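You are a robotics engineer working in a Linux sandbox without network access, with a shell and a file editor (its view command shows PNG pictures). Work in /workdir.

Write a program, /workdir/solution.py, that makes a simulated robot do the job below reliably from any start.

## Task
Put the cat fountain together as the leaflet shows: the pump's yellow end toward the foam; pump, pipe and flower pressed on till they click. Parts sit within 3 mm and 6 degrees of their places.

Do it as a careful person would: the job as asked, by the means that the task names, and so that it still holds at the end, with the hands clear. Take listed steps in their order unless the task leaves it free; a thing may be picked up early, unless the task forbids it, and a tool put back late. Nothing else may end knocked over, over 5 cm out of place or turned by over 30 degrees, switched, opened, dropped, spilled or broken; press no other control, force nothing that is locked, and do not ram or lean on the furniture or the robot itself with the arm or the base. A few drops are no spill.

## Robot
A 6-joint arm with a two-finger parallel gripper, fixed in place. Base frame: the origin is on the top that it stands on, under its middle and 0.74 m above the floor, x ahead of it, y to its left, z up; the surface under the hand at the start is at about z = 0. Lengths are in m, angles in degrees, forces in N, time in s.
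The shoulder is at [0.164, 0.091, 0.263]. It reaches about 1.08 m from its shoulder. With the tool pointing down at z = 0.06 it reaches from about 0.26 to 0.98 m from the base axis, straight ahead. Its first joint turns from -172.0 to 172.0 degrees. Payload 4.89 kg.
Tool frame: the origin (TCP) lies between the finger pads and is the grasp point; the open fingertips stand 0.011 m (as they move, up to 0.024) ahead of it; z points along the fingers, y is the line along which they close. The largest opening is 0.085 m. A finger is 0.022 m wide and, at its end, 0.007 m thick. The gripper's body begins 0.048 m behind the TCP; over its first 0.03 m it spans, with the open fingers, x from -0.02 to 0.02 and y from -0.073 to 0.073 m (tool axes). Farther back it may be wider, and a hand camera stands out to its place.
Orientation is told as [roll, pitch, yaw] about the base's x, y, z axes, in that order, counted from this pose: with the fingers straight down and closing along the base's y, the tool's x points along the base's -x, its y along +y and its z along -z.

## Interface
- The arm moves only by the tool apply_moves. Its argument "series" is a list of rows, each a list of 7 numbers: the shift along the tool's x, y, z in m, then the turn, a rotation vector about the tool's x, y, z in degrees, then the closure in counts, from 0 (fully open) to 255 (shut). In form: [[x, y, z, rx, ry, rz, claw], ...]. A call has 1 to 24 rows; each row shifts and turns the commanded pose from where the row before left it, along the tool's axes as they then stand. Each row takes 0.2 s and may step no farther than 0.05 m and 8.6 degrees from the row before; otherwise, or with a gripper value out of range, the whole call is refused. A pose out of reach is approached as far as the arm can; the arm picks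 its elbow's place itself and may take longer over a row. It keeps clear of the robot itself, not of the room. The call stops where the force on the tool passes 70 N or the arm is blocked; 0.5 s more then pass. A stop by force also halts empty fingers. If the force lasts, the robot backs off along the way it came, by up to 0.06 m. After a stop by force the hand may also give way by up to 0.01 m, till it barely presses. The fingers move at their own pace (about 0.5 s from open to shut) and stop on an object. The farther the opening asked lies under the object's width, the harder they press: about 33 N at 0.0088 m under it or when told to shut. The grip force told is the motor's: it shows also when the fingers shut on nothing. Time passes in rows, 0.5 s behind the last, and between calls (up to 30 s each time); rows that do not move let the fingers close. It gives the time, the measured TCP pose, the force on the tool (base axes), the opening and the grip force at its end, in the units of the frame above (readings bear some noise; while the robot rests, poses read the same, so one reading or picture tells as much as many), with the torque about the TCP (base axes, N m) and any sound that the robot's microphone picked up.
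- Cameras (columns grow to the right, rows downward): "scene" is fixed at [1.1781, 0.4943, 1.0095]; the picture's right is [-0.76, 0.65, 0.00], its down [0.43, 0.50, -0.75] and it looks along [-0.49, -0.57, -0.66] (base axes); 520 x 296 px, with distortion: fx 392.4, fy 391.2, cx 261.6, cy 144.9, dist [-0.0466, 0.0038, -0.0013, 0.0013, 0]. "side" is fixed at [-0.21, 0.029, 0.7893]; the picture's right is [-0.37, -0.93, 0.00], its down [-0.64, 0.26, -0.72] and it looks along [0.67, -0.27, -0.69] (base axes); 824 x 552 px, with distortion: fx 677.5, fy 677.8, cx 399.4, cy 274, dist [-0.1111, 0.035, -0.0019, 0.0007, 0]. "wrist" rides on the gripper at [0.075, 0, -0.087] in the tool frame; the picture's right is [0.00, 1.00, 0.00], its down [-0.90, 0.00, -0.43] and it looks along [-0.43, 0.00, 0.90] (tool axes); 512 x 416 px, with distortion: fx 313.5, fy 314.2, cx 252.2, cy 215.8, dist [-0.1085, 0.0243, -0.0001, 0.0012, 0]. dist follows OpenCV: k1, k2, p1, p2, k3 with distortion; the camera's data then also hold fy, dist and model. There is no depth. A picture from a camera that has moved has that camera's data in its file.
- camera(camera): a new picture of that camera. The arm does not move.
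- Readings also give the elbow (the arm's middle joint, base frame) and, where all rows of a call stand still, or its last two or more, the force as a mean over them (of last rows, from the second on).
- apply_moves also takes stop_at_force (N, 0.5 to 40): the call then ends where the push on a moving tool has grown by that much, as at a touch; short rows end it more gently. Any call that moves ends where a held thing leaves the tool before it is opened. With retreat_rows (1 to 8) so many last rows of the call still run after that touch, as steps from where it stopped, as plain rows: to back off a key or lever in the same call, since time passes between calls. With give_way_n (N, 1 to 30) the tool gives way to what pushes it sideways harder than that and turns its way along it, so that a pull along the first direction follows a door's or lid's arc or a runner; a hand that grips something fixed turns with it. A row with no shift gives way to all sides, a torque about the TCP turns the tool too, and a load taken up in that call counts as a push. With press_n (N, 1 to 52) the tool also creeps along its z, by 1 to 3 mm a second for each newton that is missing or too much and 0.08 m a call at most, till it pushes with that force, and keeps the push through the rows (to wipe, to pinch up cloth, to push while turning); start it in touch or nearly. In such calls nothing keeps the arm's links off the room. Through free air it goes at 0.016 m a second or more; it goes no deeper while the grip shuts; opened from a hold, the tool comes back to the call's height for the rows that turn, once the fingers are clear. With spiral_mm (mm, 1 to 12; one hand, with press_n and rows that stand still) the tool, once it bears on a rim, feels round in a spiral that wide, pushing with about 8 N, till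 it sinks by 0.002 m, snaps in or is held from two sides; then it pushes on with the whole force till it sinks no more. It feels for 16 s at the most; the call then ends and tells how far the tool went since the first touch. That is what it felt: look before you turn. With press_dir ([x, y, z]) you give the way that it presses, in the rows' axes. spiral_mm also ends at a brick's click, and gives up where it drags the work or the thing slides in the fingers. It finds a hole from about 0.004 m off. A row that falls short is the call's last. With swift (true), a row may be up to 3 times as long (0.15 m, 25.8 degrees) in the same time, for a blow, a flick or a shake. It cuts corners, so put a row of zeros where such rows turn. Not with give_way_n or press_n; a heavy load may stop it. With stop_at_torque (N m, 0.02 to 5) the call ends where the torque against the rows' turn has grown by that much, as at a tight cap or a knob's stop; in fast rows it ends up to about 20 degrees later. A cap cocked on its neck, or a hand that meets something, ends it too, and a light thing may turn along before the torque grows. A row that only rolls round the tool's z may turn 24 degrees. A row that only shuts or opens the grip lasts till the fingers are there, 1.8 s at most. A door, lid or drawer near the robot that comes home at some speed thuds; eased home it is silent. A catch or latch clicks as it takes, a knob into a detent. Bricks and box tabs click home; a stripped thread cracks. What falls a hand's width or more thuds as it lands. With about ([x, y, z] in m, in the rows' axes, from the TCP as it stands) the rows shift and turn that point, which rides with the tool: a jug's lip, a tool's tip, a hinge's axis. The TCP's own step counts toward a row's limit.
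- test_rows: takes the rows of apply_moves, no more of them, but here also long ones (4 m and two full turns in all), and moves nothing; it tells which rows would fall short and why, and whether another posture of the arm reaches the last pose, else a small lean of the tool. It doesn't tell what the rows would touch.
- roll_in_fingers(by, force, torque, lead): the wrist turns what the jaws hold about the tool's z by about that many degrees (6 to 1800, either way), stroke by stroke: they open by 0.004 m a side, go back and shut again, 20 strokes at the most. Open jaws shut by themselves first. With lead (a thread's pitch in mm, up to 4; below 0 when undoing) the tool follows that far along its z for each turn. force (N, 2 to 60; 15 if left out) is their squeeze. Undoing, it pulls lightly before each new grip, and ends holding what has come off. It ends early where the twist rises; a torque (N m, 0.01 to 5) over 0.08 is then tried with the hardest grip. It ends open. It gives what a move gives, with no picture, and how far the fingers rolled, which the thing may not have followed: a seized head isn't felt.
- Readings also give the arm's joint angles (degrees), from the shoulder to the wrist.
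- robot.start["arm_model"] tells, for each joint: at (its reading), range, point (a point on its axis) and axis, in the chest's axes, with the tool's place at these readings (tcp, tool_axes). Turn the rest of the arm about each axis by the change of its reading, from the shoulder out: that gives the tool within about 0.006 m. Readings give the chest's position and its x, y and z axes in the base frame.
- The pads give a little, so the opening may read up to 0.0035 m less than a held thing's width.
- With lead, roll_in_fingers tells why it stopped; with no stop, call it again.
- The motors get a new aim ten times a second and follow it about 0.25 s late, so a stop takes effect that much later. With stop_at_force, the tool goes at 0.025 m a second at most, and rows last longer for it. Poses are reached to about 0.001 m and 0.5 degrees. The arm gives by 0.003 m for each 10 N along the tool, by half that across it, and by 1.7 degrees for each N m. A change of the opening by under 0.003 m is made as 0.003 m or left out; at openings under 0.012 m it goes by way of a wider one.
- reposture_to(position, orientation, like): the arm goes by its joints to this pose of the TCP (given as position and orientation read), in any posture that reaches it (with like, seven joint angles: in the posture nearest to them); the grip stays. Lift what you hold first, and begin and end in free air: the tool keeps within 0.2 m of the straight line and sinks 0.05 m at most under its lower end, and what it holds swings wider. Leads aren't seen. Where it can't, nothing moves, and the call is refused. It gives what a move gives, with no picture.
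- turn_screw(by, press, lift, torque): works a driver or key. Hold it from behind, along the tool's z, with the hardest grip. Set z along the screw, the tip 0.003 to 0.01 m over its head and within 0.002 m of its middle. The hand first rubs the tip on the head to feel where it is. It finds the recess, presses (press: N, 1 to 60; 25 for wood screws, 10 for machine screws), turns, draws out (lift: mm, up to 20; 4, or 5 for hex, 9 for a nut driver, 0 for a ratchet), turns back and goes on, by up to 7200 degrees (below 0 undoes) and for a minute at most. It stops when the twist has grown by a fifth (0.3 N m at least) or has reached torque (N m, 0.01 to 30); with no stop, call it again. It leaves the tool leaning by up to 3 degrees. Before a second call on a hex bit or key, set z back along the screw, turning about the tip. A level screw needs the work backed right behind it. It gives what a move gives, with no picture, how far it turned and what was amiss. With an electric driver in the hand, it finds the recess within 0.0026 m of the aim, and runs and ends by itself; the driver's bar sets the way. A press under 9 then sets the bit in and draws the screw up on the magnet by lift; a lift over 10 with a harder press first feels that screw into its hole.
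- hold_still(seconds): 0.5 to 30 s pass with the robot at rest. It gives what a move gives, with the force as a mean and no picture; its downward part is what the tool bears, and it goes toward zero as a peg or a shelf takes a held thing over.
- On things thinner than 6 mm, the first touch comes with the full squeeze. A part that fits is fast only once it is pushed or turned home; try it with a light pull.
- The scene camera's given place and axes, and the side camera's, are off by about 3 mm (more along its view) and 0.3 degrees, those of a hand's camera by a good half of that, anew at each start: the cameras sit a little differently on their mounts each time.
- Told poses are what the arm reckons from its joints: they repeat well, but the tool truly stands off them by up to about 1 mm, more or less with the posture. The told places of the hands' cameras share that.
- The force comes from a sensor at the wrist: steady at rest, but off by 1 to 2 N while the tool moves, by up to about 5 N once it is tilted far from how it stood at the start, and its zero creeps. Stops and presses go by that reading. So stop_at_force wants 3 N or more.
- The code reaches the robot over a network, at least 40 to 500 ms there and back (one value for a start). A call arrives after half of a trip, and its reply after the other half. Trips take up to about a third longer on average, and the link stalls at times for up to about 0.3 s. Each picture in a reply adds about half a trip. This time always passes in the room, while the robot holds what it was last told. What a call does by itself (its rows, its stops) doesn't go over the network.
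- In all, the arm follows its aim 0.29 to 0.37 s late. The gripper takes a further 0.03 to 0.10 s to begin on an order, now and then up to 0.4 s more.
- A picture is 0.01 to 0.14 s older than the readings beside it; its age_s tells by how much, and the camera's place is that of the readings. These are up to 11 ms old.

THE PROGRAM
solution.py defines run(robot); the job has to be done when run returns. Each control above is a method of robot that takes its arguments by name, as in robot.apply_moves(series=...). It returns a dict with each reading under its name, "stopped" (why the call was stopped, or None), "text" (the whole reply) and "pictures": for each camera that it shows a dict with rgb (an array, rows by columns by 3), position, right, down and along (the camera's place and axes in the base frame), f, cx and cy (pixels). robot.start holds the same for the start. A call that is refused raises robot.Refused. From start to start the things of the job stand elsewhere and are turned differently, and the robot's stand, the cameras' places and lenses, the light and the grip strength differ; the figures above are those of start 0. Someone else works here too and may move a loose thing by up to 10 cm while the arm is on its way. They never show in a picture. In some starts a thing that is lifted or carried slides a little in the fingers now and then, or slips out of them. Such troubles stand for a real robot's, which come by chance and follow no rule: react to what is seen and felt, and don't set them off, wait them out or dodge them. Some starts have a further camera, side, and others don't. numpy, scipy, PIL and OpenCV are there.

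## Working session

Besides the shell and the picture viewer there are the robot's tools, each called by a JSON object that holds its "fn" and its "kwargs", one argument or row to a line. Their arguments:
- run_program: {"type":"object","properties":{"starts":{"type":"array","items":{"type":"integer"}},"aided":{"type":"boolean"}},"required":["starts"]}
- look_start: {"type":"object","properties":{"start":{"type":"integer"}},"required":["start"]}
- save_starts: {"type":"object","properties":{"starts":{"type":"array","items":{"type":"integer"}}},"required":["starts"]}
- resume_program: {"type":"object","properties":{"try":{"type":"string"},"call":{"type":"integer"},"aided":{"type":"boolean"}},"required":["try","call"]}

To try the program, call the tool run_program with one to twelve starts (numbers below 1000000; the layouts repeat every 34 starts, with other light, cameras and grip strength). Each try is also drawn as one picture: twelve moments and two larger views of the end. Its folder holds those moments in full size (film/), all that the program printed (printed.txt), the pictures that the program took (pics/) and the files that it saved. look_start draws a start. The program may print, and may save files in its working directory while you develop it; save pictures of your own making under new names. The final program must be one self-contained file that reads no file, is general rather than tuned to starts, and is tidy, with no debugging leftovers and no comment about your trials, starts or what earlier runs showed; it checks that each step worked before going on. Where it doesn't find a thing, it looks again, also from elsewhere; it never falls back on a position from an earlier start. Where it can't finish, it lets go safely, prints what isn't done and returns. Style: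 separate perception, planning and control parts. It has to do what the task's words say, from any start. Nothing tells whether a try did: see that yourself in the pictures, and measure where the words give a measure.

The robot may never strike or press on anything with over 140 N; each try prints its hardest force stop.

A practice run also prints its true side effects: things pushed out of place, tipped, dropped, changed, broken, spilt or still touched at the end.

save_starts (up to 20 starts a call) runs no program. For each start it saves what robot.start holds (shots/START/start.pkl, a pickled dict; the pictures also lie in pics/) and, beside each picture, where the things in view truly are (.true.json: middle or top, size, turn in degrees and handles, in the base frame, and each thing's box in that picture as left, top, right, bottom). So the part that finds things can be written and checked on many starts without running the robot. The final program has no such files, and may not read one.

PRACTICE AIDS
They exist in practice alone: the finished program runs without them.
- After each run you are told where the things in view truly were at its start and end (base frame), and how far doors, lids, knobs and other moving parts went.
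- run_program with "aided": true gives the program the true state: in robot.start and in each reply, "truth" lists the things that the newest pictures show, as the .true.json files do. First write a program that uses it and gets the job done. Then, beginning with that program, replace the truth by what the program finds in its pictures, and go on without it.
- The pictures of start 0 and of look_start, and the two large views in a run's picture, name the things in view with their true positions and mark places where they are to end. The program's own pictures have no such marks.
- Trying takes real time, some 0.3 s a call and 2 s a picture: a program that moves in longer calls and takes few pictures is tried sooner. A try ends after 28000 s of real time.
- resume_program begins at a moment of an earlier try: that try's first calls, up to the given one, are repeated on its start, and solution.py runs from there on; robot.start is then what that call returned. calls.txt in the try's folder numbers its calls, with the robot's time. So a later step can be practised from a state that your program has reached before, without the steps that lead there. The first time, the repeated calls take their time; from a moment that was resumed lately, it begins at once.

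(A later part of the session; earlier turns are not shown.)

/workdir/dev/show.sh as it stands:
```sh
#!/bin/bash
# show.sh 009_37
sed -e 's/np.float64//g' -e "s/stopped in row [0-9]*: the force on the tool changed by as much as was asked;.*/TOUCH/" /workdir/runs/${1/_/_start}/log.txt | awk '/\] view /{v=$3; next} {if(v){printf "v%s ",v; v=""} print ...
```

{"fn": "run_program", "kwargs": {
  "starts": [34,35,41,42,43,44],
  "aided": true
}}

```text
start 34: the program ran to its end; ended at 297 s after 95 calls; force stops 0; side effects: none; picture: runs/011_start34/film.png
truly, at the start (base frame, m): fountain bowl middle [0.598, -0.195, 0.035], turned -23.0 degrees; foam strainer middle [0.566, -0.484, 0.014], turned 164.0 degrees; filter holder middle [0.344, -0.193, 0.015], turned 66.0 degrees; carbon filter middle [0.44, -0.413, 0.008], turned 12.0 degrees; carbon filter middle [0.319, -0.41, 0.008], turned -5.0 degrees; drinking dish middle [0.76, -0.412, 0.017], turned 168.0 degrees; fountain pump middle [0.837, -0.198, 0.02], turned 106.0 degrees; riser pipe middle [0.126, -0.236, 0.011], turned -27.0 degrees; flower spout middle [0.204, -0.45, 0.014], turned -48.0 degrees
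truly, at the end (base frame, m): fountain bowl middle [0.598, -0.195, 0.035], turned -23.0 degrees; foam strainer middle [0.566, -0.484, 0.014], turned 164.0 degrees; filter holder middle [0.344, -0.193, 0.015], turned 66.0 degrees; carbon filter middle [0.44, -0.413, 0.008], turned 12.0 degrees; carbon filter middle [0.319, -0.41, 0.008], turned -5.0 degrees; drinking dish middle [0.76, -0.412, 0.017], turned 168.0 degrees; fountain pump middle [0.645, -0.033, 0.02], turned 150.0 degrees; riser pipe middle [0.126, -0.236, 0.011], turned -27.0 degrees; flower spout middle [0.204, -0.45, 0.014], turned -48.0 degrees
pump: the part is not where it was seen
pump: the part has been moved
pump: the part has been moved
pump: the part is not where it was seen
pump: the part has been moved
pump: the part is not where it was seen
pump: the part has been moved
pump: the part is not where it was seen
pump: the part has been moved
pump: the part is not where it was seen
Stopped: gave up on the pump
Not done: pump, foam, pipe, filter holder, first filter, second filter, dish, flower

start 35: the program ran to its end; ended at 132 s after 46 calls; force stops 0; side effects: none; picture: runs/011_start35/film.png
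truly, at the start (base frame, m): fountain bowl middle [0.437, -0.507, 0.035], turned 178.0 degrees; foam strainer middle [0.413, -0.164, 0.014], turned -80.0 degrees; filter holder middle [0.101, -0.661, 0.015], turned -91.0 degrees; carbon filter middle [0.534, -0.888, 0.008], turned -140.0 degrees; carbon filter middle [0.353, -0.677, 0.008], turned -141.0 degrees; drinking dish middle [0.238, -0.309, 0.017], turned -170.0 degrees; fountain pump middle [0.408, -0.349, 0.02], turned 42.0 degrees; riser pipe middle [0.281, -0.882, 0.011], turned 133.0 degrees; flower spout middle [0.247, -0.782, 0.014], turned -85.0 degrees
truly, at the end (base frame, m): fountain bowl middle [0.437, -0.507, 0.035], turned 178.0 degrees; foam strainer middle [0.413, -0.164, 0.014], turned -80.0 degrees; filter holder middle [0.101, -0.661, 0.015], turned -91.0 degrees; carbon filter middle [0.534, -0.888, 0.008], turned -140.0 degrees; carbon filter middle [0.353, -0.677, 0.008], turned -141.0 degrees; drinking dish middle [0.238, -0.309, 0.017], turned -170.0 degrees; fountain pump middle [0.408, -0.349, 0.02], turned 42.0 degrees; riser pipe middle [0.281, -0.882, 0.011], turned 133.0 degrees; flower spout middle [0.247, -0.782, 0.014], turned -85.0 degrees; leaflet middle [0.662, -0.535, 0.133], turned -91.0 degrees; ribbed drying mat middle [0.42, 0.03, 0.003], turned -89.0 degrees
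pump: the part has been moved
pump: the part has been moved
pump: the part has been moved
pump: the part has been moved
pump: the part has been moved
pump: the part has been moved
pump: the part has been moved
pump: the part has been moved
pump: the part has been moved
pump: the part has been moved
Stopped: gave up on the pump
Not done: pump, foam, pipe, filter holder, first filter, second filter, dish, flower

start 41: the program ran to its end; ended at 342 s after 212 calls; force stops 0; side effects: none; picture: runs/011_start41/film.png
truly, at the start (base frame, m): fountain bowl middle [0.563, -0.2, 0.035], turned -180.0 degrees; foam strainer middle [0.696, -0.258, 0.014], turned -32.0 degrees; filter holder middle [0.31, -0.226, 0.015], turned 91.0 degrees; carbon filter middle [0.45, -0.39, 0.008], turned -76.0 degrees; carbon filter middle [0.186, -0.433, 0.008], turned 99.0 degrees; drinking dish middle [0.717, -0.378, 0.017], turned 4.0 degrees; fountain pump middle [0.899, -0.201, 0.02], turned -35.0 degrees; riser pipe middle [0.313, -0.531, 0.011], turned -167.0 degrees; flower spout middle [0.16, -0.286, 0.014], turned -166.0 degrees
truly, at the end (base frame, m): fountain bowl middle [0.563, -0.2, 0.035], turned -180.0 degrees; foam strainer middle [0.523, -0.201, 0.02], turned 0.0 degrees; filter holder middle [0.563, -0.201, 0.063], turned -180.0 degrees; carbon filter middle [0.508, -0.201, 0.06], turned 0.0 degrees; carbon filter middle [0.618, -0.201, 0.06], turned -180.0 degrees; drinking dish middle [0.564, -0.2, 0.081], turned 0.0 degrees; fountain pump middle [0.563, -0.2, 0.026], turned -180.0 degrees; riser pipe middle [0.563, -0.2, 0.076], turned 108.0 degrees; flower spout middle [0.563, -0.2, 0.118], turned -60.0 degrees
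The fountain is put together.

start 42: the program ran to its end; ended at 588 s after 297 calls; force stops 0; side effects: none; picture: runs/011_start42/film.png
truly, at the start (base frame, m): fountain bowl middle [0.44, -0.139, 0.035], turned 63.0 degrees; foam strainer middle [0.382, 0.313, 0.014], turned 169.0 degrees; filter holder middle [0.595, -0.323, 0.015], turned -37.0 degrees; carbon filter middle [0.657, -0.086, 0.008], turned 140.0 degrees; carbon filter middle [0.895, -0.287, 0.008], turned 158.0 degrees; drinking dish middle [0.39, 0.117, 0.017], turned -145.0 degrees; fountain pump middle [0.485, 0.316, 0.02], turned -79.0 degrees; riser pipe middle [0.725, -0.186, 0.011], turned -61.0 degrees; flower spout middle [0.891, -0.088, 0.014], turned 75.0 degrees
truly, at the end (base frame, m): fountain bowl middle [0.443, -0.14, 0.035], turned 63.0 degrees; filter holder middle [0.443, -0.14, 0.063], turned -118.0 degrees; carbon filter middle [0.469, -0.092, 0.06], turned 63.0 degrees; carbon filter middle [0.418, -0.188, 0.06], turned 62.0 degrees; drinking dish middle [0.443, -0.138, 0.081], turned -117.0 degrees; fountain pump middle [0.443, -0.14, 0.026], turned 63.0 degrees; riser pipe middle [0.443, -0.14, 0.076], turned 106.0 degrees; flower spout middle [0.443, -0.14, 0.118], turned 55.0 degrees
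pump: the part is not where it was seen
foam: the part has been moved
foam: the part has been moved
The fountain is put together.

start 43: the program ran to its end; ended at 359 s after 209 calls; force stops 0; side effects: none; picture: runs/011_start43/film.png
truly, at the start (base frame, m): fountain bowl middle [0.567, -0.265, 0.035], turned -90.0 degrees; foam strainer middle [0.825, -0.194, 0.014], turned 177.0 degrees; filter holder middle [0.333, -0.201, 0.015], turned -60.0 degrees; carbon filter middle [0.31, -0.396, 0.008], turned 132.0 degrees; carbon filter middle [0.228, -0.516, 0.008], turned 58.0 degrees; drinking dish middle [0.787, -0.47, 0.017], turned -106.0 degrees; fountain pump middle [0.595, -0.454, 0.02], turned -102.0 degrees; riser pipe middle [0.126, -0.341, 0.011], turned -37.0 degrees; flower spout middle [0.43, -0.397, 0.014], turned -148.0 degrees
truly, at the end (base frame, m): fountain bowl middle [0.562, -0.199, 0.035], turned -90.0 degrees; foam strainer middle [0.562, -0.239, 0.02], turned -89.0 degrees; filter holder middle [0.562, -0.199, 0.063], turned -90.0 degrees; carbon filter middle [0.563, -0.255, 0.06], turned -90.0 degrees; carbon filter middle [0.562, -0.145, 0.06], turned 91.0 degrees; drinking dish middle [0.562, -0.198, 0.081], turned -90.0 degrees; fountain pump middle [0.562, -0.199, 0.026], turned -90.0 degrees; riser pipe middle [0.562, -0.199, 0.076], turned 167.0 degrees; flower spout middle [0.562, -0.199, 0.118], turned -149.0 degrees
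The fountain is put together.

start 44: the program ran to its end; ended at 496 s after 259 calls; force stops 0; side effects: none; picture: runs/011_start44/film.png
truly, at the start (base frame, m): fountain bowl middle [0.354, 0.042, 0.035], turned -45.0 degrees; foam strainer middle [0.312, 0.336, 0.014], turned 100.0 degrees; filter holder middle [0.486, -0.183, 0.015], turned 46.0 degrees; carbon filter middle [0.497, 0.201, 0.008], turned 41.0 degrees; carbon filter middle [0.755, -0.106, 0.008], turned -69.0 degrees; drinking dish middle [0.183, 0.199, 0.017], turned -63.0 degrees; fountain pump middle [0.128, 0.377, 0.02], turned 146.0 degrees; riser pipe middle [0.593, -0.071, 0.011], turned 178.0 degrees; flower spout middle [0.604, 0.071, 0.014], turned -71.0 degrees; leaflet middle [0.586, 0.364, 0.133], turned -46.0 degrees
truly, at the end (base frame, m): fountain bowl middle [0.358, 0.048, 0.035], turned -45.0 degrees; foam strainer middle [0.386, 0.021, 0.02], turned 135.0 degrees; filter holder middle [0.359, 0.048, 0.063], turned 135.0 degrees; carbon filter middle [0.399, 0.01, 0.06], turned -45.0 degrees; carbon filter middle [0.32, 0.086, 0.06], turned -45.0 degrees; drinking dish middle [0.359, 0.049, 0.084], turned -45.0 degrees; fountain pump middle [0.358, 0.048, 0.026], turned -46.0 degrees; riser pipe middle [0.358, 0.048, 0.076], turned 97.0 degrees; flower spout middle [0.358, 0.048, 0.118], turned -103.0 degrees; leaflet middle [0.586, 0.364, 0.133], turned -46.0 degrees
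filter holder: the bowl has been moved
filter holder: the arm stopped on its way (stopped in row 6: the held thing left the tool; the commanded pose is now the measured one)
then: the part has left the fingers
dish: the part has left the fingers
The fountain is put together.
```

```bash
cd /workdir/dev; ./show.sh 011_35 | cut -c1-200 | sed -n '/PLAN pump/,$p' | head -12;  ./show.sh 011_34 | cut -c1-200 | sed -n '/PLAN pump/,$p' | head -30; ./show.sh 011_42 | cut -c1-200 | sed -n '/PLAN pump/,/gripped/p;/PLAN foam/,/gripped/p;/PLAN flower/,$p' | grep -v "TOUCH$"
```

```text
[31] PLAN pump True 0.17 0.01 0.0
v6 [41] lying pump 0.31 -0.2,-0.9,0 0.62
v7 [44] lying pump 0.28 28.0,24.9,-180 38.18
pump: the part has been moved
[44] PLAN pump True 0.07 0.01 0.0
v8 [53] lying pump 0.67 -0.1,-1.2,0 38.33
pump: the part has been moved
[53] PLAN pump True 0.17 0.02 0.0
v9 [60] lying pump 0.31 -0.1,-1.0,0 0.13
v10 [63] lying pump 0.27 27.4,24.5,-179 37.6
pump: the part has been moved
[63] PLAN pump True 0.07 0.01 0.0
[31] PLAN pump True 0.2 0.02 0.0
v6 [46] lying pump 0.15 -0.4,1.0,0 1.59
pump: the part is not where it was seen
v7 [50] spot [('pump', 0.66, '-0.2,0.3,0'), ('pump', 0.51, '-13.6,-4.2,-90'), ('pump', 0.51, '13.8,3.8,90'), ('pump', 0.43, '16.4,-0.9,89'), ('pump', 0.43, '-12.2,-8.6,-91'), ('pump', 0.37, '6.2,-18.0
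[50] missing []
[50] PLAN pump False 2.05 0.0 0.0
v8 [72] lying pump 0.57 -15.1,-4.1,-89 1.5
v9 [74] lying pump 0.66 0.6,0.7,0 24.47
pump: the part has been moved
[74] PLAN pump True 0.2 0.02 0.0
v10 [79] lying pump 0.27 -2.4,12.8,-180 27.28
pump: the part has been moved
[79] PLAN pump False 2.23 0.02 0.0
v11 [102] lying pump 0.17 -12.2,-13.8,-90 28.42
pump: the part is not where it was seen
v12 [105] spot [('pump', 0.73, '0.3,-0.2,-0'), ('pump', 0.59, '15.1,-0.7,90'), ('pump', 0.58, '5.6,-18.0,0'), ('pump', 0.53, '-13.7,-4.0,-90'), ('pump', 0.53, '13.8,3.9,90'), ('pump', 0.51, '-13.7,-9.
[105] missing []
[105] PLAN pump False 2.06 0.02 0.0
v13 [128] lying pump 0.62 0.5,0.4,1 28.18
pump: the part has been moved
[128] PLAN pump True 0.2 0.02 0.0
v14 [134] lying pump 0.2 5.5,-14.2,1 28.62
pump: the part is not where it was seen
v15 [138] spot [('pump', 0.67, '0.1,0.2,-0'), ('pump', 0.54, '-13.4,-4.1,-90'), ('pump', 0.53, '14.1,3.8,90'), ('pump', 0.42, '16.7,-1.0,89'), ('pump', 0.42, '-12.0,-8.5,-91'), ('pump', 0.37, '6.6,-18
[138] missing []
[138] PLAN pump False 2.05 0.0 0.0
v16 [162] lying pump 0.57 -15.0,-4.0,-89 1.65
v17 [164] lying pump 0.65 0.4,0.5,0 24.29
pump: the part has been moved
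[164] PLAN pump True 0.2 0.03 0.0
[250] PLAN pump False 2.85 54.98 35.0
v33 [263] lying pump 0.22 -26.2,-0.2,89 42.86
pump: the part is not where it was seen
v34 [269] spot [('pump', 0.38, '1.1,0.7,-1'), ('pump', 0.38, '-2.1,18.4,-2'), ('pump', 0.38, '15.1,3.1,-92'), ('pump', 0.37, '14.0,6.9,-91'), ('pump', 0.37, '-17.5,1.4,89'), ('pump', 0.36, '-13.2,-1.6
[269] missing []
[269] PLAN pump True 0.2 0.02 0.0
v35 [273] lying pump 0.35 1.4,0.6,-1 0.31
v36 [276] lying pump 0.3 1.2,0.2,-0 0.49
[283] gripped 0.04 0.04 28.3
[308] PLAN foam True 0.07 0.01 0.0
v41 [313] lying foam 0.76 0.0,-0.4,-1 1.26
v42 [315] lying foam 0.79 -4.4,0.5,1 19.73
foam: the part has been moved
[315] PLAN foam True 0.07 0.01 0.0
v43 [317] lying foam 0.71 0.7,-0.9,0 80.22
foam: the part has been moved
[317] PLAN foam True 0.05 0.01 0.0
v44 [320] lying foam 0.74 -0.3,-0.6,-0 1.04
v45 [322] lying foam 0.65 -0.1,-0.7,-1 0.28
[327] gripped 0.03 0.04 11.9
[553] PLAN flower True 0.04 5.01 5.0
v87 [558] lying flower 0.48 0.8,-0.7,-0 0.46
v88 [560] lying flower 0.41 0.6,-0.7,-0 0.46
[565] gripped 0.05 0.05 28.6
v89 [567] held flower fast [-0.4  -0.53 -0.1 ] [0.01 0.04 0.05] [0.43 0.43 0.46]
v90 [571] held flower fast [-1.06  0.33 -0.16] [-0.04 -0.02  0.1 ] [0.36 0.37 0.45]
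[571] fountain [ 0.52  0.18  0.02 -0.04] 0.6 384 0.3,0.2,-0
v91 [573] held flower fast [-0.87  0.17 -0.14] [-0.03  0.01  0.05] [0.34 0.36 0.41]
[573] fountain [-0.02  0.01 -0.02 -0.01] 0.62 369 0.3,0.1,-0
[577] touch flower [ 0.54 -0.22  0.22] [-0.11 -0.06 -0.04] [0.1 0.2 1. ] True
[578] push [-0.8  1.2  6.1] 0.2
[579] push [ 0.   1.2 11.4] 0.3
[580] push [-0.8  2.1 16.8] 0.4
[581]    > heard: snap
[581] push [-1.6  4.6 20.3] 1.4
v92 [586] fountain [-0.4  -0.42 -0.06 -0.13] 0.49 587 0.5,-0.4,-0
[586] CHECK flower [ 0.42 -0.02  0.  ] [ 0.    0.   -1.62] 0.37 [ 0.33 -0.01 -2.2 ] [ 0.85  0.9  -6.82] 0.52 True
The fountain is put together.
```

```bash
cd /workdir/dev && wc -l src/* && cat src/a0a_head.py src/a0b_hand.py src/a1_shapes.py src/a2_parts.py
```

```text
  137 src/a0a_head.py
   38 src/a0b_hand.py
  119 src/a1_shapes.py
  203 src/a2_parts.py
  180 src/a3_fit.py
  132 src/a4a_find.py
  222 src/a4b_eye.py
  167 src/a5_plan.py
  218 src/a6_tasks.py
   76 src/a7_arm.py
  139 src/a8_scout.py
  299 src/a9_job.py
 1930 total
"""Puts the cat fountain together in the order of its leaflet.

Pump, foam, riser pipe, filter holder, two carbon filters, dish and flower go into
the bowl one after the other. Each part is found by fitting its edge model to the
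hand camera's pictures, is measured again in the fingers, is fed in under force
control, and is checked in its place before the next one is fetched.

Sections: geometry, part models, perception, planning, control.
Lengths are in metres, angles in degrees, and poses are 4 x 4 matrices.
"""
import itertools
import re
from collections import namedtuple
from dataclasses import dataclass, field
from functools import cached_property

import cv2
import numpy as np
from scipy import ndimage, spatial
from scipy.sparse import csgraph
from scipy.spatial.transform import Rotation

# ======================================================================================
# Geometry
# ======================================================================================

X, Y, Z = np.eye(3)


def pose(rotation=None, position=(0.0, 0.0, 0.0)):
    matrix = np.eye(4)
    if rotation is not None:
        matrix[:3, :3] = rotation
    matrix[:3, 3] = position
    return matrix


def shift(x=0.0, y=0.0, z=0.0):
    return pose(position=(x, y, z))


def turn(axis, degrees):
    return pose(cv2.Rodrigues(np.radians(degrees) * np.asarray(axis, float))[0])


def nudge(step):
    """Pose from a shift (three lengths) and a rotation vector (three angles)."""
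    return pose(cv2.Rodrigues(np.radians(np.asarray(step[3:6], float)))[0], step[:3])


def flat_pose(x, y, yaw, z=0.0):
    return shift(x, y, z) @ turn(Z, yaw)


def inverse(matrix):
    return pose(matrix[:3, :3].T, -matrix[:3, :3].T @ matrix[:3, 3])


def moved(matrix, points):
    return np.asarray(points, float) @ matrix[:3, :3].T + matrix[:3, 3]


def unit(vectors):
    return vectors / np.maximum(np.linalg.norm(vectors, axis=-1, keepdims=True), 1e-12)


def wrap(angle, period=360.0):
    return (angle + period / 2) % period - period / 2


def heading(vector):
    return np.degrees(np.arctan2(vector[1], vector[0]))


def angle_between(a, b):
    return np.degrees(np.arccos(np.clip(unit(a) @ unit(b), -1.0, 1.0)))


def levelled(matrix):
    """The nearest pose that stands flat on the table."""
    return flat_pose(*matrix[:2, 3], heading(matrix[:2, 0]))


def rotation_vector(matrix):
    return np.degrees(Rotation.from_matrix(matrix[:3, :3]).as_rotvec())


def distance(a, b):
    return float(np.linalg.norm(a[:3, 3] - b[:3, 3]))


def raised(matrix, height):
    return shift(z=height) @ matrix


def between(a, b, share):
    step = inverse(a) @ b
    return a @ nudge(share * np.r_[step[:3, 3], rotation_vector(step)])


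def turn_between(a, b):
    return float(np.linalg.norm(rotation_vector(inverse(a) @ b)))


class Solid:
    """A convex body: the points p with normals @ p <= offsets."""

    def __init__(self, normals, offsets):
        self.normals, self.offsets = normals, offsets

    @classmethod
    def box(cls, low, high):
        return cls(np.vstack([np.eye(3), -np.eye(3)]), np.r_[np.maximum(low, high), -np.minimum(low, high)])

    @classmethod
    def drum(cls, radius, bottom, top, sides=16):
        angles = np.arange(sides) * 2 * np.pi / sides
        normals = np.vstack([np.c_[np.cos(angles), np.sin(angles), 0 * angles], Z, -Z])
        return cls(normals, np.r_[np.full(sides, radius), top, -bottom])

    def at(self, matrix, grown=0.0):
        normals = self.normals @ matrix[:3, :3].T
        return Solid(normals, self.offsets + normals @ matrix[:3, 3] + grown)

    def gaps(self, points):
        """How far each point lies outside (never more than its true distance)."""
        return (points @ self.normals.T - self.offsets).max(axis=-1)

    def hides(self, points):
        """Whether the body lies between the origin and each point."""
        rate = points @ self.normals.T
        share = self.offsets / np.where(np.abs(rate) < 1e-12, 1e-12, rate)
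        enters = np.where(rate < 0, share, 0.0).max(axis=1)
        leaves = np.where(rate >= 0, share, 1.0).min(axis=1)
        return np.maximum(enters, 0.0) < np.minimum(leaves, 1.0)


# ======================================================================================
# Hand model
# ======================================================================================

WIDEST = 0.0853
PAD = 0.011
POINTING_DOWN = pose(np.diag([-1.0, 1.0, -1.0]))
CAMERA_MOUNT = shift(0.075, 0.0, -0.0878) @ turn(Y, -25.5) @ turn(Z, 90)


def tip_reach(opening):
    """How far the fingertips stand ahead of the tool's origin; they swing on an arc."""
    return np.sqrt(0.0571 ** 2 - (0.0376 - (0.085 - opening) / 2) ** 2) - 0.032


def hand_balls(opening):
    """The hand as rows of x, y, z and radius in the tool's frame."""
    inner, tip = opening / 2, tip_reach(opening)
    outline = np.array([(0.02, 0.007, -0.06), (PAD, inner, tip - 0.0375), (PAD, inner, tip), (PAD, inner + 0.007, tip),
                        (0.0135, inner + 0.013, tip - 0.02), (0.0135, inner + 0.018, tip - 0.0375),
                        (0.0195, inner + 0.032, tip - 0.051), (0.02, 0.07, -0.075)])
    rail = np.vstack([np.linspace(a, b, 2 + int(np.linalg.norm(b - a) / 0.008)) for a, b in zip(outline, outline[1:])])
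    fingers = np.vstack([rail * (x, y, 1) for x in (-1, 0, 1) for y in (-1, 1)])
    palm = [(0, 0, -0.068, 0.02), (0, 0, -0.1, 0.041), (0, 0, -0.13, 0.041), (0, 0, -0.16, 0.041)]
    camera = [(0.079, 0, -0.097, 0.03), (0.05, 0, -0.125, 0.025)]
    return np.vstack([np.c_[fingers, np.zeros(len(fingers))], palm, camera])


def hand_solids(opening):
    """What the hand hides from its own camera, in the tool's frame."""
    inner, tip = opening / 2, tip_reach(opening)
    solids = [Solid.box((-0.04, -0.04, -0.2), (0.021, 0.04, -0.047))]
    for side in (-1, 1):
        solids.append(Solid.box((-0.0125, side * (inner - 0.0003), tip - 0.04), (0.0125, side * (inner + 0.014), tip + 0.001)))
        solids.append(Solid.box((-0.02, side * (inner - 0.002), -0.08), (0.02, side * (inner + 0.033), tip - 0.036)))
    return solids


# ======================================================================================
# Part models
# ======================================================================================

DARKER, EITHER, LIGHTER = -1.0, 0.0, 1.0
TEAL, BLUE, YELLOW, GREEN, DARK, PALE, GREY, BARE = range(8)


def rounded_rectangle(x0, x1, y0, y1, radius=0.0):
    """Corner points, anticlockwise."""
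    corners = ((x1, y1, -1, -1), (x0, y1, 1, -1), (x0, y0, 1, 1), (x1, y0, -1, 1))
    points = []
    for quarter, (x, y, sx, sy) in enumerate(corners):
        for angle in np.radians(90 * quarter + np.linspace(0, 90, 4 if radius else 1)):
            points.append((x + radius * (sx + np.cos(angle)), y + radius * (sy + np.sin(angle))))
    return np.array(points)


def circle(radius, count=28):
    angles = np.arange(count) * 2 * np.pi / count
    return np.reshape(radius, (-1, 1)) / np.cos(np.pi / count) * np.c_[np.cos(angles), np.sin(angles)]


class Shape:
    """The edges and colours that a thing shows in a picture, and the solids that it fills.

    An edge sample is directed and has the thing on its left. It shows while its left
    face is turned to the camera and its right face away (a zero normal sets no
    condition). A rounded edge shows one radius farther to the right.
    """

    def __init__(self, spacing=0.002, turned=False):
        self.spacing = spacing
        self.turned = turned  # it looks alike from all sides, and has soft edges
        self.samples = np.zeros((0, 15))
        self.solids = []
        self.spots = []

    def edge(self, start, end, left=(0, 0, 0), right=(0, 0, 0), radius=0.0, tone=EITHER, weight=1.0):
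        if not weight:
            return
        start, end = np.asarray(start, float), np.asarray(end, float)
        length = np.linalg.norm(end - start)
        count = max(1, round(length / self.spacing))
        points = start + np.outer((np.arange(count) + 0.5) / count, end - start)
        weight *= min(1.0, length / self.spacing)
        common = np.r_[unit(end - start), left, right, radius, tone, weight]
        self.samples = np.vstack([self.samples, np.c_[points, np.tile(common, (count, 1))]])

    def mark(self, outline, z, **look):
        """An outline on a face that looks up."""
        for a, b in zip(outline, np.roll(outline, -1, axis=0)):
            self.edge((*a, z), (*b, z), left=Z, **look)

    def prism(self, outline, bottom, top, foot=0.5, **look):
        """The silhouette of an upright prism; foot weighs its lower edge, often in shadow."""
        sides = unit(np.roll(outline, -1, axis=0) - outline)
        normals = np.c_[sides[:, 1], -sides[:, 0], np.zeros(len(sides))]
        low = dict(look, weight=foot * look.get("weight", 1.0))
        for a, b, normal, before in zip(outline, np.roll(outline, -1, axis=0), normals,
                                        np.roll(normals, 1, axis=0)):
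            self.edge((*a, top), (*b, top), Z, normal, **look)
            self.edge((*b, top), (*a, top), normal, Z, **look)
            self.edge((*a, bottom), (*b, bottom), normal, -Z, **low)
            self.edge((*b, bottom), (*a, bottom), -Z, normal, **low)
            if top - bottom > 0.004:
                self.edge((*a, bottom), (*a, top), before, normal, **look)
                self.edge((*a, top), (*a, bottom), normal, before, **look)

    def block(self, low, high, radius, **look):
        """A box with rounded edges."""
        (x0, y0, z0), (x1, y1, z1) = np.add(low, radius), np.subtract(high, radius)
        self.prism(rounded_rectangle(x0, x1, y0, y1), z0, z1, radius=radius, **look)
        self.solids.append(Solid.box(low, high))

    def cylinder(self, radius, bottom, top, ends=(1.0, 1.0), crease=0.0, **look):
        """A cylinder about z; ends weighs its lower and upper rims, and crease their near halves."""
        self.edge((0, 0, bottom), (0, 0, top), radius=radius, **look)
        self.edge((0, 0, top), (0, 0, bottom), radius=radius, **look)
        rim = circle(radius)
        for a, b in zip(rim, np.roll(rim, -1, axis=0)):
            normal = unit(np.r_[a + b, 0.0])
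            for z, end, weight in ((bottom, -Z, ends[0]), (top, Z, ends[1])):
                rim_look = dict(look, weight=weight * look.get("weight", 1.0))
                first, second = ((*a, z), (*b, z)) if end[2] > 0 else ((*b, z), (*a, z))
                self.edge(first, second, end, normal, **rim_look)
                self.edge(second, first, normal, end, **rim_look)
                self.edge(first, second, end, -normal, weight=weight * crease)
        self.solids.append(Solid.drum(radius, bottom, top))

    def slots(self, middle, half_length, half_width, count, z):
        """Two rows of dark slots, a centimetre apart, on both sides of the middle."""
        for x, y in itertools.product((-middle, middle), (np.arange(count) - count // 2) * 0.01):
            self.mark(rounded_rectangle(x - half_length, x + half_length, y - half_width, y + half_width),
                      z, tone=DARKER, weight=0.6)

    def paint(self, colour, *grids, side=None):
        """A patch that has to show this colour, as grids of xs, ys and zs; on a side, only while that is up."""
        self.spots.append((colour, np.array([point for grid in grids for point in itertools.product(*grid)]), side))

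    def patches(self, where):
        return [(colour, points) for colour, points, side in self.spots if side is None or where[2, :3] @ side > 0.7]

    def visible(self, place, blockers=()):
        """The samples that show with the shape at this place in the camera's frame."""
        samples = self.samples
        towards = unit(inverse(place)[:3, 3] - samples[:, :3])
        left, right = samples[:, 6:9], samples[:, 9:12]
        shows = (((left * towards).sum(axis=1) > 0) | ~left.any(axis=1)) & ((right * towards).sum(axis=1) <= 0)
        outward = np.cross(samples[:, 3:6], towards)
        shows &= np.linalg.norm(outward, axis=1) > 0.2
        points = samples[:, :3] + samples[:, 12:13] * unit(outward)
        seen = moved(place, points)
        shows &= seen[:, 2] > 0.02
        for solid in [own.at(place, -0.0015) for own in self.solids] + list(blockers):
            shows[shows] = ~solid.hides(seen[shows])
        return np.flatnonzero(shows), points[shows]


# A way to hold a part: the tool's pose in the part's frame, the part's width there,
# and how much less it is liked than the best way.
Hold = namedtuple("Hold", "tool width cost")
SLANTS = (-55, -45, -35, -15, 0, 15, 35, 45, 55)


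def pinches(x, y, lowest, width, yaws, cost=0.0, rest=np.eye(4), leans=range(-45, 46, 5)):
    """Holds on a part in a rest pose, with the pads no lower than the given height.

    The jaws close along y turned by each yaw, and the hand leans about that line.
    """
    holds = []
    for yaw, lean in itertools.product(yaws, leans):
        height = lowest + PAD * (abs(np.cos(np.radians(lean))) + abs(np.sin(np.radians(lean))))
        tool = flat_pose(x, y, yaw, height) @ turn(Y, lean) @ POINTING_DOWN @ shift(z=PAD - tip_reach(width))
        holds.append(Hold(inverse(rest) @ tool, width, cost))
    return holds


@dataclass(eq=False)
class Kind:
    """A kind of part. Its frame lies in the middle of its underside."""
    name: str
    shape: Shape
    period: float                                # the turn about z after which it is the same
    holds: list = field(default_factory=list)
    rests: list = field(default_factory=lambda: [np.eye(4)])
    tumbles: list = field(default_factory=list)  # further rest poses, which it may take if it falls
    entry: float = 0.0                           # height over its seat at which it can first touch
    fair_cost: float = 1.3                       # a dearer hold is worth a stopover
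    knob: float = 0.0                            # height at which a part that clicks is pressed on
    soft: bool = False
    plain: float = 0.36                          # the score from which it counts as seen

    def rests_like(self, where):
        """All rest poses, the one most like this pose first."""
        return sorted(self.rests + self.tumbles, key=lambda rest: angle_between(rest[2, :3], where[2, :3]))

    @cached_property
    def radius(self):
        return np.linalg.norm(self.shape.samples[:, :2], axis=1).max()


def make_bowl():
    shape = Shape(0.003)
    shape.prism(rounded_rectangle(-0.0982, 0.0982, -0.0731, 0.0731, 0.0085), 0.004, 0.068, foot=0.3, radius=0.002)
    shape.prism(rounded_rectangle(-0.0985, 0.0985, -0.0725, 0.0725, 0.0085)[::-1], 0.067, 0.068,
                foot=0.0, radius=0.002, weight=0.3)
    shape.spacing = 0.002
    shape.prism(rounded_rectangle(-0.0273, 0.052, -0.0215, 0.0215), 0.006, 0.0139)
    shape.mark(rounded_rectangle(-0.0247, 0.0247, -0.0187, 0.0187), 0.0139)
    shape.mark(rounded_rectangle(0.0297, 0.0491, -0.0187, 0.0187), 0.0139)
    shape.solids.append(Solid.box((-0.1, -0.075, 0.0), (0.1, 0.075, 0.006)))
    for side in (-1, 1):
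        shape.solids.append(Solid.box((-0.1, side * 0.071, 0.0), (0.1, side * 0.075, 0.07)))
        shape.solids.append(Solid.box((side * 0.096, -0.075, 0.0), (side * 0.1, 0.075, 0.07)))
        shape.solids.append(Solid.box((-0.0273, side * 0.019, 0.0), (0.052, side * 0.0215, 0.014)))
    shape.paint(TEAL, ((-0.07, -0.04, 0.07), (-0.04, 0.04), [0.006]), ((-0.07, 0.0, 0.07), (-0.073, 0.073), [0.068]))
    return Kind("bowl", shape, 360)


def make_pump():
    shape = Shape(0.0015)
    shape.block((-0.024, -0.018, 0.0), (0.0145, 0.018, 0.032), 0.0023, tone=DARKER)
    shape.block((0.0145, -0.018, 0.0), (0.024, 0.018, 0.032), 0.002)
    shape.cylinder(0.0055, 0.032, 0.04, ends=(0, 1), weight=0.4)
    shape.paint(DARK, ((-0.018, -0.006, 0.008), (-0.012, 0.012), [0.032]), side=Z)
    shape.paint(YELLOW, ([0.0195], (-0.011, 0.0, 0.011), [0.032]), side=Z)
    for sign, colour in ((-1, DARK), (1, YELLOW)):
        shape.paint(DARK, ((-0.018, -0.006, 0.008), [sign * 0.018], (0.006, 0.026)), side=sign * Y)
        shape.paint(YELLOW, ([0.0195], [sign * 0.018], (0.007, 0.016, 0.025)), side=sign * Y)
        shape.paint(colour, ([sign * 0.024], (-0.011, 0.011), (0.007, 0.025)), side=sign * X)
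    holds = pinches(0, 0, 0.013, 0.036, (0, 180)) + pinches(0, 0, 0.013, 0.048, (90, 270), cost=0.3)
    tumbles = [shift(z=height) @ turn(axis, angle) @ shift(z=-0.016)
               for axis, height in ((X, 0.018), (Y, 0.024)) for angle in (-90, 90)]
    holds += [hold for rest, width, yaw in zip(tumbles, (0.048, 0.048, 0.036, 0.036), (90, 90, 0, 0))
              for hold in pinches(0, 0, 0.008, width, (yaw, yaw + 180), 2.0, rest, SLANTS)]
    return Kind("pump", shape, 360, holds, tumbles=tumbles, entry=0.008, knob=0.04, plain=0.3)


def foam_shape(thickness=0.018, width=0.036):
    shape = Shape(0.0015)
    shape.block((-thickness / 2, -width / 2, 0.0), (thickness / 2, width / 2, 0.028), 0.0018)
    shape.paint(BLUE, ((-0.004, 0.004), (-0.011, 0.0, 0.011), (0.009, 0.019)))
    return shape


def make_foam():
    holds = pinches(0, 0, 0.013, 0.036, (0, 180)) + pinches(0, 0, 0.013, 0.018, (90, 270), cost=0.3)
    tumbles = [shift(z=height) @ turn(axis, angle) @ shift(z=-0.014)
               for axis, height in ((Y, 0.009), (X, 0.018)) for angle in (-90, 90)]
    holds += [hold for rest, width, yaw in zip(tumbles, (0.036, 0.036, 0.018, 0.018), (0, 0, 90, 90))
              for hold in pinches(*moved(rest, 0.02 * Z)[:2], 0.003, width, (yaw, yaw + 180), 2.0, rest, SLANTS)]
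    return Kind("foam", foam_shape(), 180, holds, tumbles=tumbles, entry=0.008, soft=True, plain=0.3)


def make_pipe():
    shape = Shape(0.0015, turned=True)
    shape.cylinder(0.012, 0.0, 0.009, crease=0.6)
    shape.cylinder(0.009, 0.009, 0.066, ends=(0, 1), crease=0.6)
    shape.cylinder(0.005, 0.066, 0.0745, ends=(0, 1))
    shape.paint(GREY, ([-0.005], (-0.003, 0.003), (0.005, 0.02, 0.035, 0.05, 0.06)))
    for side in (-1, 1):
        shape.paint(BARE, ([0.0], [side * 0.019], (0.005, 0.025, 0.045, 0.065)), ([0.0], [0.0], [0.037 + side * 0.055]))
    lying = shift(z=0.0106) @ turn(Y, 92.6) @ shift(z=-0.0375)
    across = pinches(0.012, 0, 0.0025, 0.018, (0, 180), rest=lying, leans=range(-60, 61, 5))
    rolled = pinches(0.012, 0, 0.006, 0.018, (0, 180), rest=lying)
    holds = (across + pinches(0, 0, 0.04, 0.018, range(0, 360, 30), leans=range(-45, 46, 15))
             + [Hold(turn(Z, roll) @ hold.tool, hold.width, 1.0) for hold in rolled for roll in (-14, -7, 7, 14)])
    return Kind("pipe", shape, 15, holds, [lying, np.eye(4)], entry=0.008, fair_cost=3.6, knob=0.0745, plain=0.3)


def make_holder():
    shape = Shape(0.003)
    shape.prism(rounded_rectangle(-0.094, 0.094, -0.069, 0.069, 0.006), 0.0, 0.004, tone=LIGHTER)
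    shape.solids.append(Solid.box((-0.094, -0.069, 0.0), (0.094, 0.069, 0.004)))
    shape.slots(0.055, 0.014, 0.0014, 9, 0.004)
    for middle, wall in itertools.product((-0.055, 0.055), (0.0, 0.0023)):
        x, y = 0.0221 + wall, 0.0512 + wall
        shape.mark(rounded_rectangle(middle - x, middle + x, -y, y), 0.0085, weight=0.3)
    shape.mark(circle(0.0099), 0.03, tone=DARKER)
    shape.cylinder(0.0158, 0.004, 0.03, ends=(0, 1), weight=0.3)
    shape.paint(PALE, ((-0.085, -0.025, 0.025, 0.085), (-0.06, 0.06), [0.004]))
    holds = pinches(0, 0, 0.0125, 0.032, (90, 270)) + pinches(0, 0, 0.0125, 0.032, range(0, 360, 15), cost=1.0)
    return Kind("holder", shape, 180, holds, entry=0.064, plain=0.45)


def make_filter():
    shape = Shape(0.003)
    shape.prism(rounded_rectangle(-0.02, 0.02, -0.049, 0.049, 0.003), 0.001, 0.015, radius=0.001)
    shape.solids.append(Solid.box((-0.021, -0.05, 0.0), (0.021, 0.05, 0.016)))
    shape.mark(rounded_rectangle(-0.017, 0.017, -0.046, 0.046), 0.016, tone=DARKER)
    shape.paint(DARK, ((-0.01, 0.01), (-0.036, 0.0, 0.036), [0.016]))
    shape.paint(GREEN, ((-0.019, 0.019), (-0.04, -0.015, 0.015, 0.04), [0.016]))
    holds = [hold for y in (-0.03, 0.0, 0.03) for hold in pinches(0, y, 0.0065, 0.042, (90, 270), 8 * abs(y))]
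    return Kind("filter", shape, 180, holds, entry=0.018)


def make_dish():
    shape = Shape(0.003)
    shape.prism(rounded_rectangle(-0.0986, 0.0986, -0.0736, 0.0736), 0.005, 0.0165, weight=0.5)
    shape.solids.append(Solid.box((-0.1, -0.075, 0.003), (0.1, 0.075, 0.0095)))
    shape.slots(0.069, 0.009, 0.0012, 7, 0.0095)
    shape.mark(circle(0.017), 0.034, tone=DARKER)
    shape.cylinder(0.022, 0.0095, 0.034, ends=(0, 1), weight=0.3)
    shape.paint(PALE, ((-0.08, -0.04, 0.04, 0.08), (-0.05, 0.05), [0.0095]))
    holds = pinches(0, 0, 0.014, 0.044, (90, 270)) + pinches(0, 0, 0.014, 0.044, range(0, 360, 15), cost=1.0)
    return Kind("dish", shape, 180, holds, entry=0.049, plain=0.38)


def make_flower():
    shape = Shape(0.0015)
    waves = 6 * np.arange(60) * 2 * np.pi / 60
    petals = circle(0.0234 - 0.0025 * np.cos(waves) + 0.0002 * np.cos(2 * waves), 60)
    shape.prism(petals, 0.0118, 0.0175, foot=1.0, radius=0.0018, tone=LIGHTER)
    shape.solids += [Solid.drum(0.0225, 0.01, 0.0193), Solid.drum(0.01, 0.0, 0.01)]
    shape.cylinder(0.0108, 0.021, 0.027, tone=DARKER)
    shape.paint(YELLOW, ((-0.004, 0.004), (-0.004, 0.004), [0.027]))
    shape.paint(PALE, ((-0.016, 0.016), (-0.009, 0.009), [0.0193]), ([0.0], (-0.019, 0.019), [0.0193]))
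    return Kind("flower", shape, 60, pinches(0, 0, 0.007, 0.054, range(0, 360, 30)), entry=0.009, knob=0.027, plain=0.3)


def make_leaflet():
    """The leaflet leans on its own stand, just in front of a wall."""
    shape = Shape(0.008)
    corners = [(-0.21, -0.095, 0.0), (0.21, -0.095, 0.0), (0.21, 0.055, 0.265), (-0.21, 0.055, 0.265)]
    face = unit(np.array([0.0, -0.265, 0.15]))
    for a, b in zip(corners, np.roll(corners, -1, axis=0)):
        shape.edge(a, b, left=face, tone=LIGHTER)
    body = Solid.box((-0.21, -0.095, 0.0), (0.21, 0.1, 0.265))
    shape.solids.append(Solid(np.vstack([body.normals, face]), np.r_[body.offsets, face @ corners[0]]))
    return Kind("leaflet", shape, 360)


BOWL, PUMP, FOAM, PIPE = make_bowl(), make_pump(), make_foam(), make_pipe()
HOLDER, FILTER, DISH, FLOWER = make_holder(), make_filter(), make_dish(), make_flower()
LEAFLET = make_leaflet()

# The leaflet's steps: each part, its seat in the bowl's frame, and the earlier step that takes it.
Step = namedtuple("Step", "name kind seat base")
STEPS = (
    Step("pump", PUMP, shift(0.0, 0.0, 0.006), None),
    Step("foam", FOAM, shift(0.0394, 0.0, 0.006), None),
    Step("pipe", PIPE, shift(0.0, 0.0, 0.038), "pump"),
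    Step("filter holder", HOLDER, shift(0.0, 0.0, 0.048), "pipe"),
    Step("first filter", FILTER, shift(0.055, 0.0, 0.052), "filter holder"),
    Step("second filter", FILTER, shift(-0.055, 0.0, 0.052), "filter holder"),
    Step("dish", DISH, shift(0.0, 0.0, 0.064), None),
    Step("flower", FLOWER, shift(0.0, 0.0, 0.104), "pipe"),
)


@dataclass(eq=False)
class Thing:
    """A thing in the room, where it was last seen."""
    kind: Kind
    pose: np.ndarray
    clicked: bool = False

    def solids(self):
        return [solid.at(self.pose) for solid in self.kind.shape.solids]
```

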